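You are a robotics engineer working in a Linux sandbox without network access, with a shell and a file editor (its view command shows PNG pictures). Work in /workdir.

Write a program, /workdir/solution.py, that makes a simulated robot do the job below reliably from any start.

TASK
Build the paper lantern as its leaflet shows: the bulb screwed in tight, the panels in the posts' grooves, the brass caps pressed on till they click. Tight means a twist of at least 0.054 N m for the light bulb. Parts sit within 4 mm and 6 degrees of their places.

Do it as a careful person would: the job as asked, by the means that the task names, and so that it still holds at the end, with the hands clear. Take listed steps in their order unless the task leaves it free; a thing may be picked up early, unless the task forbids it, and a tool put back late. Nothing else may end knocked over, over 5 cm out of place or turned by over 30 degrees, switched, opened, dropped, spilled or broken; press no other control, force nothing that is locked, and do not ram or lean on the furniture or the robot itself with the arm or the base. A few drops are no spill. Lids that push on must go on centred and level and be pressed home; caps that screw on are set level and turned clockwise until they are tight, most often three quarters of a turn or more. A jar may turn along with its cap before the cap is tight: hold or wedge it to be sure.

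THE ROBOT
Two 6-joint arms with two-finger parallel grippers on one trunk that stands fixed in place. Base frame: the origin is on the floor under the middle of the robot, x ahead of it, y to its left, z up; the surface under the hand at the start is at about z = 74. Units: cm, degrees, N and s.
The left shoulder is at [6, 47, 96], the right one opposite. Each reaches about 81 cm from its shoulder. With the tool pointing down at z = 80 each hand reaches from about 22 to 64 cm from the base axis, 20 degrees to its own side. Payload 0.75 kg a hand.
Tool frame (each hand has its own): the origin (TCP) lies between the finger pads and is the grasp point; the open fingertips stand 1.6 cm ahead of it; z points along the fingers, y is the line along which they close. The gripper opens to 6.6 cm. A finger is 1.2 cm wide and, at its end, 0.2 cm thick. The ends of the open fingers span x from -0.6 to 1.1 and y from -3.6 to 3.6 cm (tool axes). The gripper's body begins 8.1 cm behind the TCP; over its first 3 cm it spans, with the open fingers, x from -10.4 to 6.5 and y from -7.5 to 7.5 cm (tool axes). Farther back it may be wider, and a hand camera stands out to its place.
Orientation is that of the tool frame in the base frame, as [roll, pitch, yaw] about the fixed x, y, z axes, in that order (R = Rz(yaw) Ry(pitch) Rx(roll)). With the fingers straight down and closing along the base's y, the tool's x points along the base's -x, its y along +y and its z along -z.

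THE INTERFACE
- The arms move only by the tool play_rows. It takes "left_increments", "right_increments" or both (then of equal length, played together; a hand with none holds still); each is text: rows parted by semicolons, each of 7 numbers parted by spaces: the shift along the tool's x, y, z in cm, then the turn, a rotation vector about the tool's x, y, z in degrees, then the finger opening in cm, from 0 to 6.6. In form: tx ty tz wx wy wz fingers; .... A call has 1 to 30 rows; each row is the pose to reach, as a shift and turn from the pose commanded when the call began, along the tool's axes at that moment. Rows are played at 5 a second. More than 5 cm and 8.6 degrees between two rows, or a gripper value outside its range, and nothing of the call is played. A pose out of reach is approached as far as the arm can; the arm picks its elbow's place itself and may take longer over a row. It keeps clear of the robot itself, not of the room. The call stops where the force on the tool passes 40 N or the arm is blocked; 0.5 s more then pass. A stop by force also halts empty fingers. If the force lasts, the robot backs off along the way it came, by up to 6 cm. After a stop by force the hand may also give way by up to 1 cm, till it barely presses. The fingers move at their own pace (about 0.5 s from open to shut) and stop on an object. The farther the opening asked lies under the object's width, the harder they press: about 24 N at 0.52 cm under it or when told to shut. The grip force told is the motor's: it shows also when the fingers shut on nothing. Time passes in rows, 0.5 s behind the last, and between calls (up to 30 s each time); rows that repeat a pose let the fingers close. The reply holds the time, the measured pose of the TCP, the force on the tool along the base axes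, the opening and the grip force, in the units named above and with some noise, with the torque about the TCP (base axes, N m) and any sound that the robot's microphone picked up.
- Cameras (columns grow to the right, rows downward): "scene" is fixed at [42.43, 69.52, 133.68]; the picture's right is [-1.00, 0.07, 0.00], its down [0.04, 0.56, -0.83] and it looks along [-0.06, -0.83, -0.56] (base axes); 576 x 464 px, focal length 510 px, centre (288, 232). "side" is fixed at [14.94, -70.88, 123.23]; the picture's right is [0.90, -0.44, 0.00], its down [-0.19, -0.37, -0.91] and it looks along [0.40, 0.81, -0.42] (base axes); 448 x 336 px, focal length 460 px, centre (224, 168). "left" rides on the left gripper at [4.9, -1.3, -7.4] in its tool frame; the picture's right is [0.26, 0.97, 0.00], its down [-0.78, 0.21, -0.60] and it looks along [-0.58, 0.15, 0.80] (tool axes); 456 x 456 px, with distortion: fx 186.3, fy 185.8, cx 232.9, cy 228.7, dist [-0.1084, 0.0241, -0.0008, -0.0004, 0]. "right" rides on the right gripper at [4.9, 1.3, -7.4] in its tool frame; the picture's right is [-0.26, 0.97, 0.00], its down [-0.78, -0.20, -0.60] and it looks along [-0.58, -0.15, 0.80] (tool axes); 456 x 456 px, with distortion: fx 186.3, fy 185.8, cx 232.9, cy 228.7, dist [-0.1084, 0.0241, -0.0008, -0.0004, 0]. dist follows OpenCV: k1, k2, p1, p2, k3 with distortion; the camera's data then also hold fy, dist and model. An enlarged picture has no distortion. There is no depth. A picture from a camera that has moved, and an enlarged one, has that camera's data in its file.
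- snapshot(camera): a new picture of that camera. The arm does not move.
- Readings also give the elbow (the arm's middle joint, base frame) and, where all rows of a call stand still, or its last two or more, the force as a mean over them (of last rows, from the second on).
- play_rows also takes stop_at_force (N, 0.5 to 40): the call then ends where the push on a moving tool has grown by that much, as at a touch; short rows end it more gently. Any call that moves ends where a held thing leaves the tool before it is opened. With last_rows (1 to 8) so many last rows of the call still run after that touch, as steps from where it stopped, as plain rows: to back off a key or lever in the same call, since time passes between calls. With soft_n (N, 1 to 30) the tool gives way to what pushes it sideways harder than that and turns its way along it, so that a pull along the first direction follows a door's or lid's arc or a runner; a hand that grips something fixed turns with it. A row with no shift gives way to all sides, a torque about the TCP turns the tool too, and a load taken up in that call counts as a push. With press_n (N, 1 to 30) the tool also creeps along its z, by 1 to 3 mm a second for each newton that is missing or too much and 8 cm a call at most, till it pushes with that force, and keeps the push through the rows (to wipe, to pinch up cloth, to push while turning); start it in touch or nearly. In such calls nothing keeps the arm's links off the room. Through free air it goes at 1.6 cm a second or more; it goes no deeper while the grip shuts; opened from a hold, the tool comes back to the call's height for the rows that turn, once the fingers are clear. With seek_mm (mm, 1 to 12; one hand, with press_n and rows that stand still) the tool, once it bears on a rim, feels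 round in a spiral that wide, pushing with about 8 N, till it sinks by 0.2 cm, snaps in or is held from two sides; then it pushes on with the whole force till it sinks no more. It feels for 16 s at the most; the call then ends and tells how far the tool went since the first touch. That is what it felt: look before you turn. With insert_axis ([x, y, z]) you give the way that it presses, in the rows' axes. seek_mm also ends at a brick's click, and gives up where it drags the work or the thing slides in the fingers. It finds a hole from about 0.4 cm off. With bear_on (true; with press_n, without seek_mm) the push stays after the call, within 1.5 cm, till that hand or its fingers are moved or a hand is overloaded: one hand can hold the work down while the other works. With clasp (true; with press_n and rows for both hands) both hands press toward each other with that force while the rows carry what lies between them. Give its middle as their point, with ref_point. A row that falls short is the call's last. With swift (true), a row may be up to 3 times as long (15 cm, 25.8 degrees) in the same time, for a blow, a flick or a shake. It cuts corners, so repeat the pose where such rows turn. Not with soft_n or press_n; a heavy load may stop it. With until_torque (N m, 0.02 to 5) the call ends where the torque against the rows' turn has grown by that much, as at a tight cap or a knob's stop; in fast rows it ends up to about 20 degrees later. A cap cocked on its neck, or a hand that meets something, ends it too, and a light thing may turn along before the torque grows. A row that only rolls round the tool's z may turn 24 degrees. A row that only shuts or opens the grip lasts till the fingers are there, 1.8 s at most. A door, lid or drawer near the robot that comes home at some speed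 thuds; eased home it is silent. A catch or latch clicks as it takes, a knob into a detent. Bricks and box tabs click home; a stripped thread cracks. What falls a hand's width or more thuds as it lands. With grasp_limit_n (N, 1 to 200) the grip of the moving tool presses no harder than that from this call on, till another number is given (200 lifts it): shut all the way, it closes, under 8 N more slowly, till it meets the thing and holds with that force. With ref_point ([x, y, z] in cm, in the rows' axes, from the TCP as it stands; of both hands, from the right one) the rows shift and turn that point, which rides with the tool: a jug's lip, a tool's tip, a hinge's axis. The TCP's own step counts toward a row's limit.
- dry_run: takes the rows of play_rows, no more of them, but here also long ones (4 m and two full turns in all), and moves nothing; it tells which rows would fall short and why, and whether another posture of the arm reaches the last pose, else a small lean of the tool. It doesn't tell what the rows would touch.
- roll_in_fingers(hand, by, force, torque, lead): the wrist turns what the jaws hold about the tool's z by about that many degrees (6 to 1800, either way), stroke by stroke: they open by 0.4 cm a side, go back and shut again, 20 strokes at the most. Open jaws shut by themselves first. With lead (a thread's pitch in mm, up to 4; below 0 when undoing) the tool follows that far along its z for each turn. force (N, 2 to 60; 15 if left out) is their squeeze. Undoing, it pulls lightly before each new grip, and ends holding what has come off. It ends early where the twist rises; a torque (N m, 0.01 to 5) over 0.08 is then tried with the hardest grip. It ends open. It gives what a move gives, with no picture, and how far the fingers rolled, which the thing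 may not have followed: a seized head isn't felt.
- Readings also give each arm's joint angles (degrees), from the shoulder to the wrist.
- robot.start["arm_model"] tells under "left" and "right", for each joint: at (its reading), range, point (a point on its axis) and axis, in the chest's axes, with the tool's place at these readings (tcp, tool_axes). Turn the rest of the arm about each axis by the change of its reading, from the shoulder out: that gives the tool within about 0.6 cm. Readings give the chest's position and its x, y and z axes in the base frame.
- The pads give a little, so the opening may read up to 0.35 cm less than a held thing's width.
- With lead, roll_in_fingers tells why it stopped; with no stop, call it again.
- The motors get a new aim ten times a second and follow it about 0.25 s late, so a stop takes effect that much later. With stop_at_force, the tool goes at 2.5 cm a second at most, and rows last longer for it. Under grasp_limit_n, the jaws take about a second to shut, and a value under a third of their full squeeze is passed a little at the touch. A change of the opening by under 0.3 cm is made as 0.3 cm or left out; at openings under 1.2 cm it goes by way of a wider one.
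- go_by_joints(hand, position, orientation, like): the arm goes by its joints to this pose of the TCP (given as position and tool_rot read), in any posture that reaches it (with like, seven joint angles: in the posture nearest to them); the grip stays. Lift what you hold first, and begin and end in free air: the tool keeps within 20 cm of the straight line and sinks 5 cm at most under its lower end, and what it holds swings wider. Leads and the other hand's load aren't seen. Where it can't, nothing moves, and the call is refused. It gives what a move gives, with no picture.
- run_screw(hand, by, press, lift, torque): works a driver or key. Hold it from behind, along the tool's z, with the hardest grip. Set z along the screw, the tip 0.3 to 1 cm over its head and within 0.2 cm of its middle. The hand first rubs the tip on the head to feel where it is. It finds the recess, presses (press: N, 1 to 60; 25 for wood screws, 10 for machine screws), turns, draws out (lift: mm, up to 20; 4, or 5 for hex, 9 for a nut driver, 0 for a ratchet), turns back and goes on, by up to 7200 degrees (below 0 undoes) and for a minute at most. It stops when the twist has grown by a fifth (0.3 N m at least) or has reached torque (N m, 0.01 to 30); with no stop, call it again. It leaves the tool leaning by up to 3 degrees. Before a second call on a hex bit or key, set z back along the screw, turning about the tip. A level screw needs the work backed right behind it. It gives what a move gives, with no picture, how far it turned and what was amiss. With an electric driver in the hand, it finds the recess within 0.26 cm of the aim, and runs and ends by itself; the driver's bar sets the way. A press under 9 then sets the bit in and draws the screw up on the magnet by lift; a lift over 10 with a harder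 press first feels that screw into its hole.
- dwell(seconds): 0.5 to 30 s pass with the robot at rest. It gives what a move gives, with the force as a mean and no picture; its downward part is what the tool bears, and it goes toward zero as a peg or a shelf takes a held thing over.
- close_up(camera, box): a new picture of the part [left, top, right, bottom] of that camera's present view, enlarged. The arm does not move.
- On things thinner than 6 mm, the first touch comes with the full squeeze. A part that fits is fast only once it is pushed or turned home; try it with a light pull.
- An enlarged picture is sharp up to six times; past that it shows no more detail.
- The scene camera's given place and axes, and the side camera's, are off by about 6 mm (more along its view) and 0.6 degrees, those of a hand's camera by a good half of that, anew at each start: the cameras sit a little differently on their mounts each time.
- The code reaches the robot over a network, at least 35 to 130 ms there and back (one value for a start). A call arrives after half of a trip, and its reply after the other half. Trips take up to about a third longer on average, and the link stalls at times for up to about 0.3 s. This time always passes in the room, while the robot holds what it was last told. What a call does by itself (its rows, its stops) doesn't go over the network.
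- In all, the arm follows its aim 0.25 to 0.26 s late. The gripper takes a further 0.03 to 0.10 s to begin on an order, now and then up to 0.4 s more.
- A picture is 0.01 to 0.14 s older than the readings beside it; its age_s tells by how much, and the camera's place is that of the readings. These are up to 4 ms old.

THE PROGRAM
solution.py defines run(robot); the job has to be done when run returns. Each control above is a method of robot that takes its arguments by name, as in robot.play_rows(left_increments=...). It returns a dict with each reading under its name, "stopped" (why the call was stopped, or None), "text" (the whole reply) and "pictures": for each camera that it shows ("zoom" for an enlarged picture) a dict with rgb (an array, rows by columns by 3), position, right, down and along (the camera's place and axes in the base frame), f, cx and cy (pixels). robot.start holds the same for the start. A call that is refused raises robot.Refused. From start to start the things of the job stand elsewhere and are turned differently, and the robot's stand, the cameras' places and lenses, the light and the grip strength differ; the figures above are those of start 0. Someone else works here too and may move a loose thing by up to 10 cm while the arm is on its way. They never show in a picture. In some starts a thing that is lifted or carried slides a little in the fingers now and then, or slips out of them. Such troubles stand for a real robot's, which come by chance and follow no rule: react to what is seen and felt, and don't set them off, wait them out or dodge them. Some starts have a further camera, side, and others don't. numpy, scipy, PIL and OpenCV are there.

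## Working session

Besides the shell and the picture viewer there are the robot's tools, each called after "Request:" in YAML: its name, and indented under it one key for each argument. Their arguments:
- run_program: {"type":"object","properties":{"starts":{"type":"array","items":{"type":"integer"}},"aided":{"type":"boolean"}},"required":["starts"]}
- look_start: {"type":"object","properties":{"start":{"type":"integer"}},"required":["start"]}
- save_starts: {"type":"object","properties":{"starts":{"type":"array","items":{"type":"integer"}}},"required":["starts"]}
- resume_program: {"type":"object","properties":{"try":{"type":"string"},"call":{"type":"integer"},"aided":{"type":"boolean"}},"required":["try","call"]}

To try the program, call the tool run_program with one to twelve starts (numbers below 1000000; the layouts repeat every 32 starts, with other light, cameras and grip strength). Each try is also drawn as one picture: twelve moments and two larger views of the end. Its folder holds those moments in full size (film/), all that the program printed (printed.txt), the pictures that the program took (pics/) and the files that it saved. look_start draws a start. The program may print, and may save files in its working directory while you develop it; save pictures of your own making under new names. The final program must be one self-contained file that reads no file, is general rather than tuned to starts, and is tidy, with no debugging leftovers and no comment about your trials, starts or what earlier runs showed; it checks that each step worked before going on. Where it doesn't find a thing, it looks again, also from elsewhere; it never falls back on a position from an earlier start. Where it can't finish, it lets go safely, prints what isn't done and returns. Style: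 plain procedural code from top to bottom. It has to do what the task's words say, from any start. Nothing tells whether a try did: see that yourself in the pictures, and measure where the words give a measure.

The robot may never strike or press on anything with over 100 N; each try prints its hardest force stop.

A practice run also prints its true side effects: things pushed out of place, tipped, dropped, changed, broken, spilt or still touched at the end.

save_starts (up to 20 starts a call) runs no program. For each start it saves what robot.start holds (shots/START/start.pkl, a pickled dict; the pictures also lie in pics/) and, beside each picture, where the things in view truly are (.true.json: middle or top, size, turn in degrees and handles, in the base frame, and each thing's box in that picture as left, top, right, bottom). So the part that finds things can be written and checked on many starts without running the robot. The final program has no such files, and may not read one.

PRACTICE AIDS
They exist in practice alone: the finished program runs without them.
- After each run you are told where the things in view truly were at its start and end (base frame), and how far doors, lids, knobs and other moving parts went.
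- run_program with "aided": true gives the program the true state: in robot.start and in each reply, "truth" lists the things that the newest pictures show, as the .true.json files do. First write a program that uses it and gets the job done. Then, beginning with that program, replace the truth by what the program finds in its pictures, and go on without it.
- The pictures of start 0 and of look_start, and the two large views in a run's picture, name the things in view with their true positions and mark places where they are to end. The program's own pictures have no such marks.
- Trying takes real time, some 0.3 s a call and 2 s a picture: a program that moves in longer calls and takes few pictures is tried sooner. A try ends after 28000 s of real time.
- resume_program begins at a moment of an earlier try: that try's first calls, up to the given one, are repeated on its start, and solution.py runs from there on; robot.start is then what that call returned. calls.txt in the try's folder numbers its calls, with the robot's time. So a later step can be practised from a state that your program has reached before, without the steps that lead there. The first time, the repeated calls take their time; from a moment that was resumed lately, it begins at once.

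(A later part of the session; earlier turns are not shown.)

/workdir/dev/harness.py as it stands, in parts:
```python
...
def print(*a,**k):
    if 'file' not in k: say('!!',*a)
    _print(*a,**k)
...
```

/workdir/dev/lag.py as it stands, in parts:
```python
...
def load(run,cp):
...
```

View /workdir/runs/025_start2/film.png

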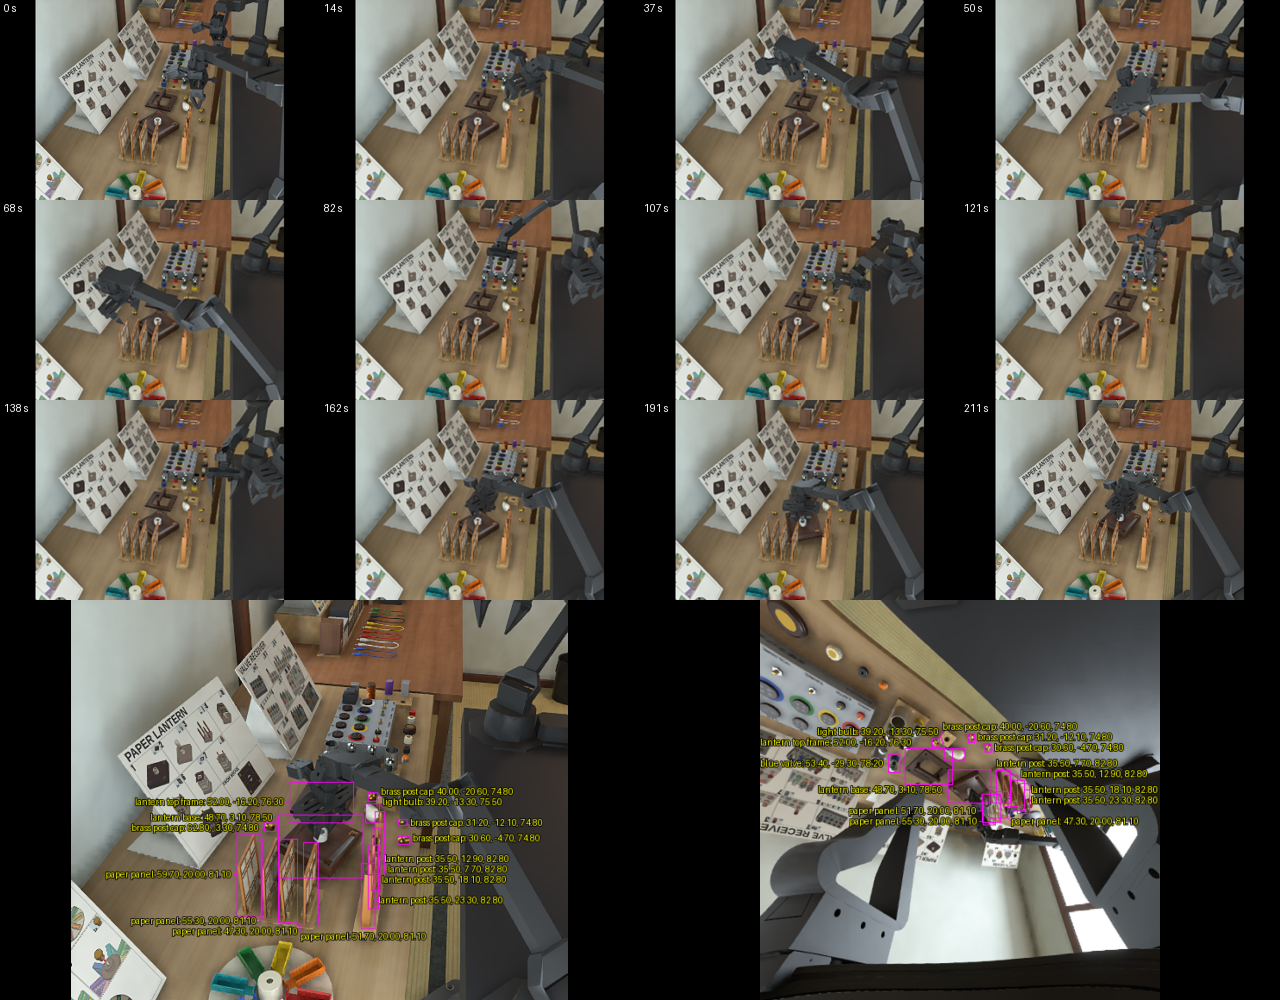

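```bash
cd /workdir && cat dev/calls.py; python3 - <<'E'
import pickle,numpy as np
for s,(a,b) in ((0,(76,90)),(2,(72,84))):
  C=pickle.load(open(f'runs/025_start{s}/calls.pkl','rb'))
  for n,k,kw,r in C:
    if a<=n<=b: print(s,n,k,len(kw.get('left_increments','').split(';')),r['left_position'],r['left_tool_rot'],'F',r['left_force'],'T',r['left_ft_torque'],r['left_width'],r['left_grasp_force'],r['left_joint angles'],(r['stopped'] or '')[:300])
E
./vw 025_start2 4 330 72 76 77 99 100 97 98
```

```text
import pickle,sys,glob,numpy as np
for n,k,kw,r in pickle.load(open(glob.glob(f'/workdir/runs/{sys.argv[1]}*/calls.pkl')[0],'rb')):
    h=sys.argv[2]
    if int(sys.argv[3])<=n<=int(sys.argv[4]): print(n,k[:4],len(kw.get(h+'_increments','').split(';')),r[h+'_position'],r[h+'_tool_rot'],r[h+'_width'],r[h+'_grasp_force'],r[h+'_force'],r[h+'_ft_torque'])
0 76 play_rows 2 [48.87, 1.38, 81.85] [-178.4, 14.5, 140.6] F [-8.1, 9.4, 0.0] T [0.1, 0.12, -0.01] 5.2 0.0 [46.9, 56.5, 0.0, 45.9, -0.3, 63.1, 7.3] 
0 77 play_rows 1 [48.85, 1.12, 81.74] [-178.2, 14.2, 140.6] F [-6.7, 8.5, 0.8] T [-0.04, -0.11, -0.02] 5.2 0.0 [47.0, 57.2, 0.0, 44.5, -0.1, 64.0, 7.4] 
0 78 play_rows 3 [49.4, 0.64, 79.15] [-178.4, 14.3, 140.5] F [-8.9, 10.7, 2.4] T [0.1, 0.14, -0.01] 5.2 0.0 [47.0, 61.8, 0.0, 40.5, -0.3, 63.4, 7.4] 
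0 79 play_rows 3 [49.49, 0.62, 79.16] [-178.5, 14.3, 140.5] F [-12.4, 12.7, 1.9] T [-0.23, -0.09, -0.1] 3.14 24.2 [47.0, 62.2, 0.0, 39.8, -0.4, 63.7, 7.3] 
0 80 play_rows 8 [48.83, 1.26, 80.11] [-179.0, 11.0, 140.3] F [17.1, -18.4, -19.7] T [-0.16, -0.1, 0.0] 3.04 21.5 [47.0, 62.1, 0.0, 37.7, -0.4, 69.3, 7.2] 
0 84 play_rows 30 [49.01, -1.88, 84.24] [164.0, 14.9, 47.2] F [-0.8, 2.3, -6.4] T [-0.11, 0.07, 0.03] 3.04 21.2 [44.4, 62.4, 0.0, 31.2, 14.7, 70.1, -89.3] stopped in row 19 (left hand): the force on the tool passed its limit at 40 N (the readings are from after the stop); the commanded pose is now the measured one
0 85 go_by_joints 1 [48.85, -1.86, 84.0] [164.5, 15.3, 47.4] F [-7.2, 7.0, -9.4] T [0.1, 0.04, 0.0] 3.04 21.9 [44.4, 62.6, 0.0, 31.2, 15.0, 70.4, -89.2] 
0 86 play_rows 1 [48.84, -1.87, 84.0] [164.5, 15.3, 47.4] F [-11.2, 10.4, -9.8] T [0.06, -0.04, 0.01] 3.04 21.7 [44.4, 62.6, 0.0, 31.2, 15.1, 70.4, -89.2] 
0 87 play_rows 6 [46.68, 1.59, 79.84] [174.4, 14.7, 45.3] F [-1.5, 1.4, -2.5] T [0.4, 0.34, -0.1] 3.11 23.5 [43.4, 62.7, 0.0, 37.6, 15.3, 74.8, -94.1] stopped in row 4 (left hand): the force on the tool passed its limit at 40 N (the readings are from after the stop); the commanded pose is now the measured one
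0 88 go_by_joints 1 [46.72, 1.61, 79.87] [174.4, 15.0, 45.4] F [-6.3, 6.1, -6.8] T [0.07, -0.07, -0.03] 3.1 22.7 [43.2, 62.7, 0.0, 37.6, 15.6, 74.8, -94.1] 
0 89 play_rows 3 [46.46, 1.83, 80.75] [175.7, 15.3, 45.7] F [1.9, -1.8, -13.7] T [-0.08, -0.1, 0.05] 3.04 21.8 [43.1, 62.7, 0.0, 36.0, 15.7, 77.7, -93.5] 
2 73 play_rows 2 [49.05, 3.76, 81.73] [177.7, 15.2, 141.1] F [-9.4, 8.9, 0.7] T [0.12, 0.08, 0.02] 5.2 0.1 [46.5, 51.9, 0.0, 55.2, -5.0, 58.3, 10.0] 
2 74 play_rows 3 [49.56, 3.17, 78.91] [177.8, 15.1, 141.0] F [-8.7, 9.1, 2.6] T [0.09, 0.14, 0.02] 5.2 0.1 [46.5, 56.3, 0.0, 52.1, -5.0, 57.0, 10.0] 
2 75 play_rows 3 [49.79, 3.22, 78.92] [177.6, 15.1, 141.4] F [-1.7, 0.6, 1.6] T [0.57, -0.12, 0.11] 3.02 30.2 [46.4, 56.7, 0.0, 51.4, -5.2, 57.4, 10.3] 
2 76 play_rows 8 [49.13, 4.05, 79.4] [177.0, 11.3, 141.5] F [14.5, -15.7, -21.7] T [-0.09, -0.17, -0.03] 3.02 29.5 [46.4, 56.7, 0.0, 49.8, -5.1, 62.8, 10.0] 
2 80 play_rows 14 [48.76, 2.84, 78.65] [177.7, 13.5, 132.9] F [-8.4, 8.8, -2.5] T [-0.2, -0.15, -0.1] 3.02 30.2 [46.6, 56.6, 0.0, 51.8, -2.5, 58.1, 0.8] stopped in row 6 (left hand): the force on the tool passed its limit at 40 N (the readings are from after the stop); the commanded pose is now the measured one
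2 81 go_by_joints 1 [48.79, 2.82, 78.65] [177.7, 13.6, 132.9] F [-0.2, 0.4, -7.7] T [-0.02, -0.13, -0.01] 3.02 30.4 [46.6, 56.7, 0.0, 51.7, -2.5, 58.1, 0.8] 
2 82 play_rows 1 [48.79, 2.82, 78.65] [177.7, 13.6, 132.9] F [0.4, 1.0, -7.4] T [-0.07, -0.05, -0.02] 3.02 30.3 [46.6, 56.7, 0.0, 51.7, -2.5, 58.1, 0.8] 
2 83 play_rows 10 [47.31, 4.54, 78.59] [179.0, 9.9, 114.7] F [-11.3, 10.7, 0.7] T [-0.04, -0.36, 0.02] 3.14 29.6 [45.0, 54.1, 0.0, 56.3, 2.8, 60.0, -21.5] stopped in row 6 (left hand): the force on the tool passed its limit at 40 N (the readings are from after the stop); the commanded pose is now the measured one
2 84 go_by_joints 1 [47.33, 4.51, 78.6] [179.0, 9.9, 115.0] F [3.3, -4.6, -4.8] T [0.25, -0.17, 0.14] 3.12 29.8 [45.0, 54.2, 0.0, 56.1, 2.7, 60.1, -21.1] Traceback (most recent call last):
  File "/workdir/./vw", line 10, in <module>
    else: im=np.array(Image.open(glob.glob(f'/workdir/runs/{run}*/views/{n:04d}.jpg')[0]))
                                 ~~~~~~~~~~~~~~~~~~~~~~~~~~~~~~~~~~~~~~~~~~~~~~~~~~~~^^^
IndexError: list index out of range
```

```bash
cd /workdir; ./lg 025_start1 see | head -48 | cut -c1-150; ./lg 025_start1 | grep -n "grooves" | cut -c1-120 | head -30; ./lg 025_start3 | sed -n '/surveyed/,$p' | cut -c1-200 | head -24
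```

```text
== /workdir/runs/025_start1/log.txt
[4 8s] ===== find 
[6 8s]    see 6 scene base q0.73 n740 s3  [-0.61 -0.7   0.08] [0.6 0.5 3.2]
[6 8s]    see 6 scene base q0.73 n746 s4  [0.02 0.42 0.08] [ 0.6 -0.5 13.2]
[6 8s]    see 6 scene base q0.16 n757 s3 REJECTED [-0.5   0.67  1.23] [ 0.6 -0.4  7.1]
[6 8s]   -> examine scene camera base [ 53. -16.] True [ 53.47 -17.88  74.  ] yaw 3.2 tilt 0.0
[7 8s]    see 7 scene base q0.74 n662 s0  [ 0.   -0.    0.01] [0. 0. 0.]
[8 8s]    see 8 side base q0.67 n372 s1  [ 0.9  -0.12 -0.26] [-0.3 -0.  -0.3]
[8 8s] ===== find 
[10 8s]    see 10 scene racks q0.45 n1076 s2  [ 0.34  0.11 -0.01] [-0.2 -0.  -0.3]
[10 8s]   -> examine scene camera racks [34.5 -6.5] True [34.84 -6.06 74.  ] yaw -0.3 tilt 0.1
[11 8s]    see 11 scene post 1 q0.60 n165 s1  [0.01 0.01 0.01] [-0.2  0.1 -1.5]
[11 8s]    see 11 scene post 2 q0.63 n125 s5  [0.01 0.08 0.02] [-0.8 -0.1 -2.1]
[11 8s]    see 11 scene post 3 q0.54 n123 s3  [0.01 0.06 0.02] [-0.6  0.   1.2]
[11 8s]    see 11 scene post 4 q0.59 n78 s10  [-0.15  0.01  0.02] [-0.2  0.2 -5.1]
[11 8s]    see 11 scene panel 1 q0.62 n296 s3  [-0.02  0.11 -0.01] [-1.8 -0.   0.4]
[11 8s]    see 11 scene panel 2 q0.66 n297 s13  [0.45 0.13 0.02] [1.9 0.  0.5]
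[11 8s]    see 11 scene panel 3 q0.64 n289 s9  [0.41 0.07 0.02] [-1.8  0.   0.4]
[11 8s]    see 11 scene panel 4 q0.64 n296 s14  [ 0.06  0.29 -0.03] [ 1.4 -0.1  0.3]
[12 8s]    see 12 side post 1 q0.79 n172 s15 WIDER [-0.26  0.1   0.17] [-4.1  1.4  3.1]
[12 8s]    see 12 side post 2 q0.53 n119 s5  [-0.04 -0.08  0.08] [-0.  -0.1 -0.4]
[12 8s]    see 12 side post 3 q0.85 n117 s16 WIDER [-0.21  0.05  0.35] [-2.6  0.8 -0.3]
[12 8s]    see 12 side post 4 q0.33 n106 s6 REJECTED [-0.09 -0.01  0.08] [-0.1  0.1  1. ]
[12 8s]    see 12 side panel 1 q0.65 n254 s11 WIDER [0.12 0.22 0.22] [ 0.8  2.  -0.1]
[12 8s]    see 12 side panel 2 q0.69 n216 s46 REJECTED [0.07 0.09 0.23] [-0.1 -0.3  0.1]
[12 8s]    see 12 side panel 3 q0.79 n158 s6 WIDER [0.04 0.03 0.23] [ 0.3  0.8 -2. ]
[12 8s]    see 12 side panel 4 q0.58 n155 s22  [ 0.26  0.05 -0.05] [ 0. -0.  0.]
[12 8s] ===== calibrate left
[14 16s]    see 14 scene base q0.73 n744 s2  [-0.03  0.02  0.  ] [0. 0. 0.]
[15 16s]    see 15 left base q0.77 n359 s2  [0.13 0.45 0.85] [-0.7 -1.2  0.4]
[17 22s]    see 17 scene base q0.73 n746 s0  [-0.  0.  0.] [0. 0. 0.]
[18 22s]    see 18 left base q0.56 n239 s1  [ 0.7   0.4  -0.56] [0.3 0.1 0.1]
[20 27s]    see 20 scene base q0.74 n746 s0  [-0. -0.  0.] [0. 0. 0.]
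[21 27s]    see 21 left base q0.64 n489 s2  [-0.03 -0.39  0.05] [-0.4 -0.4 -0.3]
[23 34s]    see 23 scene base q0.74 n746 s0  [-0. -0.  0.] [0. 0. 0.]
[24 34s]    see 24 left base q0.49 n441 s3  [0.25 0.16 0.19] [ 0.2 -0.3  0.1]
[26 39s]    see 26 left base q0.72 n513 s5  [ 0.07 -0.19  0.12] [0.2 0.  0.1]
[28 44s]    see 28 left base q0.75 n720 s1  [-0.04 -0.06  0.07] [-0.1  0.   0. ]
[30 47s]    see 30 left base q0.67 n512 s1  [ 0.04  0.04 -0.12] [ 0.1 -0.   0.1]
[32 51s]    see 32 left base q0.70 n666 s5  [-0.04  0.07  0.06] [-0. -0.  0.]
[32 51s]   -> calibrate left [ 0.25 -0.05 -0.09 -0.56  1.31  0.22] sd [0.56 0.3  0.22 0.1  0.1  0.35]
[33 56s] ===== calibrate right
[35 60s]    see 35 scene base q0.74 n746 s0  [-0. -0.  0.] [0. 0. 0.]
[36 60s]    see 36 right base q0.80 n428 s1  [0.07 1.59 0.66] [ 1.  -0.5  0.4]
[38 68s]    see 38 scene base q0.71 n418 s1  [ 0.01 -0.   -0.01] [0. 0. 0.]
[39 68s]    see 39 right base q0.79 n427 s4  [-0.34 -0.98 -0.43] [-0.3 -0.1 -0.1]
[42 80s]    see 42 scene base q0.73 n746 s0  [-0.  0.  0.] [0. 0. 0.]
[43 80s]    see 43 right base q0.65 n457 s2  [-0.01 -0.11 -0.01] [-0.4 -0.3  0. ]
17:[56 121s] ===== read_grooves
21:[58 125s]   -> note_grooves post 3 read yaw -0
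22:[58 125s]   -> note_grooves post 4 [0. 1.]
25:[60 131s]   -> note_grooves post 1 read yaw -93
33:[68 148s]   -> note_grooves post 2 read yaw -93
36:[72 153s] !! Trouble: the grooves of the posts are not seen.
38:[76 159s]   -> note_grooves post 4 read yaw 81
[69 138s] CHECKPOINT surveyed
[69 138s]   -> choose_site [40.87  1.18 74.  ] yaw 0.0 tilt 0.0 cpu 53
[69 138s] ===== set_base 
[69 138s] pick_up right bulb lean 36 az 78 at [-0.49  0.03  5.41] [41.62  4.59 74.82] yaw -124.8 tilt 74.6
[71 172s]    see 71 right bulb q0.88 n250 s6 WIDER [-0.04  0.17  0.32] [1.3 4.3 1.8]
[76 180s]   -> line_up None sd 0.280 mm [414.9  44.9 793.7] deg [  84.    45.5 -104. ]
[76 180s]   -> pick_up width 3.53
[76 180s] put_down right [23.99 -6.15 74.83] yaw -60.0 tilt 79.0
[79 187s]   -> line_up None sd 0.227 mm [237.6 -64.  789.7] deg [ 38.9  73.9 -49.2]
[80 188s]   -> hover mm [-0.4  0.7  0.5] deg [-0.2 -0.1 -0.1]
[81 189s]   -> ease_in mm [1.5 0.8 0.9] deg [-0.1 -0.5  0.2] F [-0. -0. -1.] read [-2.3 -1.3  3.2]
[81 189s] let_go right bulb [24.12 -6.21 74.7 ] yaw -59.9 tilt 78.5 lean 36 az 132
[84 192s] pick_up right base lean 30 az 33 at [0.01 0.   4.99] [52.96 -2.71 73.99] yaw 18.4 tilt 0.2
[92 206s]   -> line_up None sd 0.228 mm [523.8 -33.5 738.9] deg [-0.2  0.2 18.4]
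[92 206s]   -> pick_up width 3.17
[92 206s] put_down right [40.87  1.18 74.  ] yaw 90.0 tilt 0.0
[96 209s]    reply play_rows stops so far: 1, the hardest at 40 N | stopped in row 8 (right hand): the force on the tool passed its limit at 40 N (the readings are from after the stop); the commanded 
[97 209s]    reply go_by_joints stops so far: 1, the hardest at 40 N
[98 210s]    reply play_rows stops so far: 1, the hardest at 40 N
[99 213s]    reply play_rows stops so far: 2, the hardest at 40 N | stopped in row 11 (right hand): the force on the tool passed its limit at 40 N (the readings are from after the stop); the commanded
[100 214s]    reply go_by_joints stops so far: 2, the hardest at 40 N
[100 214s] !! Trouble: no free way.
[101 215s]    reply play_rows stops so far: 2, the hardest at 40 N
[101 215s] put_down right [40.87  1.18 74.  ] yaw 90.0 tilt 0.0
```

```bash
cd /workdir && ./vw 025_start1 4 380 10 11 12 58 60 68 72 76;  ./lg 025_start1 see | sed -n '/= read_grooves/,/COMPARE/p' | cut -c1-130 | head -50
```

```text
[56 121s] ===== read_grooves
[58 125s]    see 58 right post 1 q0.31 n140 s6 REJECTED [0.07 0.39 0.23] [-0.1  0.   0. ]
[58 125s]    see 58 right post 2 q0.23 n215 s4 REJECTED [-0.15  0.18 -0.02] [0.4 0.1 0.1]
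[58 125s]    see 58 right post 3 q0.53 n213 s14  [ 0.26 -0.07  0.27] [ 3.3 -1.  -0.8]
[58 125s]    see 58 right post 4 q0.69 n194 s14 WIDER [ 0.32 -0.14 -0.02] [-3.4  2.4 -4.4]
[58 125s]   -> note_grooves post 3 read yaw -0
[58 125s]   -> note_grooves post 4 [0. 1.]
[60 131s]    see 60 left post 1 q0.59 n185 s13  [0.44 0.37 0.02] [ 5.2 -0.1 -4.1]
[60 131s]    see 60 left post 2 q0.37 n205 s6 REJECTED [-0.16 -0.19  0.09] [ 0.2 -0.1 -0.2]
[60 131s]    see 60 left post 4 q0.30 n264 s14 REJECTED [-0.02 -0.01  0.1 ] [ 3.3 -1.8  0.1]
[60 131s]   -> note_grooves post 1 read yaw -93
[62 135s]    see 62 left post 2 q0.27 n240 s3 REJECTED [0.13 0.1  0.07] [ 0.3 -0.2  0.2]
[62 135s]    see 62 left post 4 q0.32 n268 s17 REJECTED [0.13 0.08 0.27] [ 3.7 -2.1 -0.5]
[64 139s]    see 64 left post 2 q0.36 n199 s5 REJECTED [-0.04 -0.2   0.21] [ 0.2 -0.2 -0.1]
[64 139s]    see 64 left post 4 q0.16 n211 s1 REJECTED [ 0.01 -0.2   0.11] [-0.  -0.2  0. ]
[66 143s]    see 66 left post 2 q0.37 n196 s8 REJECTED [ 0.21 -0.2   0.42] [ 0.  -0.3  0.1]
[66 143s]    see 66 left post 4 q0.35 n91 s12 REJECTED [0.02 0.12 0.09] [ 3.2 -1.7 -0.2]
[68 148s]    see 68 left post 2 q0.70 n207 s7  [0.3  0.07 0.22] [ 0.3 -0.3 -0.4]
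[68 148s]    see 68 left post 4 q0.14 n221 s6 REJECTED [0.02 0.04 0.01] [-1.3  0.9 -0. ]
[68 148s]   -> note_grooves post 2 read yaw -93
[70 151s]    see 70 left post 4 q0.19 n210 s2 REJECTED [-0.09 -0.11 -0.05] [ 0.3 -0.1  0.2]
[72 153s]    see 72 left post 4 q0.15 n293 s0 REJECTED [-0.03 -0.07 -0.02] [-0.2  0.1  0.2]
[72 153s] !! Trouble: the grooves of the posts are not seen.
[74 156s]    see 74 left post 4 q0.21 n84 s2 REJECTED [-0.   -0.04  0.07] [ 1.3 -0.8 -0.1]
[76 159s]    see 76 right post 4 q0.57 n162 s1  [-0.01  0.02  0.03] [ 0.6 -0.1  0.1]
[76 159s]   -> note_grooves post 4 read yaw 81
[78 166s] ===== check_places 
[79 166s]    see 79 scene base q0.74 n746 s0  [-0.  0.  0.] [0. 0. 0.]
[79 166s] ===== find 
[81 166s]    see 81 scene bulb q0.27 n175 s0 REJECTED [-0.05  0.01 -0.27] [ 2.2  1.  -0.3]
[81 166s]    see 81 scene bulb q0.24 n144 s2 REJECTED [0.09 0.4  0.44] [-4.1  1.2  1. ]
[81 166s]    see 81 scene bulb q0.23 n179 s6 REJECTED [-0.29  0.25 -1.6 ] [-1.3  0.7  0.1]
[81 166s]    see 81 scene bulb q0.57 n138 s2  [0.12 0.46 0.79] [ 3.1  0.3 -1.1]
[81 166s]    see 81 scene bulb q0.23 n136 s1 REJECTED [-0.03 -0.06 -0.16] [ 5.7 -0.7 -1.1]
[81 166s]    see 81 scene bulb q0.18 n184 s1 REJECTED [-0.   -0.12 -0.04] [ 4.5  0.7 -0.8]
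[81 166s]    see 81 scene bulb q0.19 n169 s2 REJECTED [-0.06  0.72 -0.35] [ 0.4  1.8 -0.1]
[81 166s]    see 81 scene bulb q0.16 n158 s1 REJECTED [-0.02 -0.7  -0.14] [-0.5  1.2  0.2]
[81 166s]    see 81 scene bulb q0.14 n178 s4 REJECTED [-0.26  0.54 -1.33] [ 5.   0.1 -0.9]
[81 166s]    see 81 scene bulb q0.20 n162 s1 REJECTED [-0.09  0.35 -0.44] [ 1.8  1.9 -0.3]
[81 166s]    see 81 scene bulb q0.15 n177 s3 REJECTED [-0.2  -0.64 -1.06] [-0.3  0.1  0.1]
[81 166s]    see 81 scene bulb q0.15 n182 s2 REJECTED [-0.02  0.55 -0.13] [10.2 -1.1 -1.8]
[81 166s]   -> examine scene camera bulb [ 31.16 -37.33] True [ 32.53 -33.53  74.81] yaw -108.2 tilt 79.3
[82 166s]    see 82 scene frame q0.69 n889 s2  [-0.7  -0.59  0.  ] [ 0.1  0.1 -2. ]
[82 166s]    see 82 scene frame q0.57 n1016 s2  [-0.58  0.73  0.04] [ 0.1  0.1 -2.1]
[82 166s]    see 82 scene frame q0.30 n1016 s11 REJECTED [-0.97 -1.16  0.01] [ -0.1  -0.1 -22.6]
[82 166s]    see 82 scene frame q0.08 n1016 s0 REJECTED [-0.34  0.28  0.01] [-0.   0.  -0.1]
[82 166s]    see 82 scene frame q0.11 n1100 s3 REJECTED [-0.83  0.48  0.  ] [ 0. -0. 14.]
[82 166s]    see 82 scene frame q0.11 n938 s5 REJECTED [-1.22 -1.   -0.01] [ 0. -0. 16.]
[82 166s]   -> examine scene camera frame [ 54.16 -36.95] True [ 54.9 -37.   74. ] yaw 68.1 tilt 0.1
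[83 166s]    see 83 scene cap 1 q0.87 n65 s8  [-0.   -0.17  0.28] [-22.8   1.5   0.4]
```

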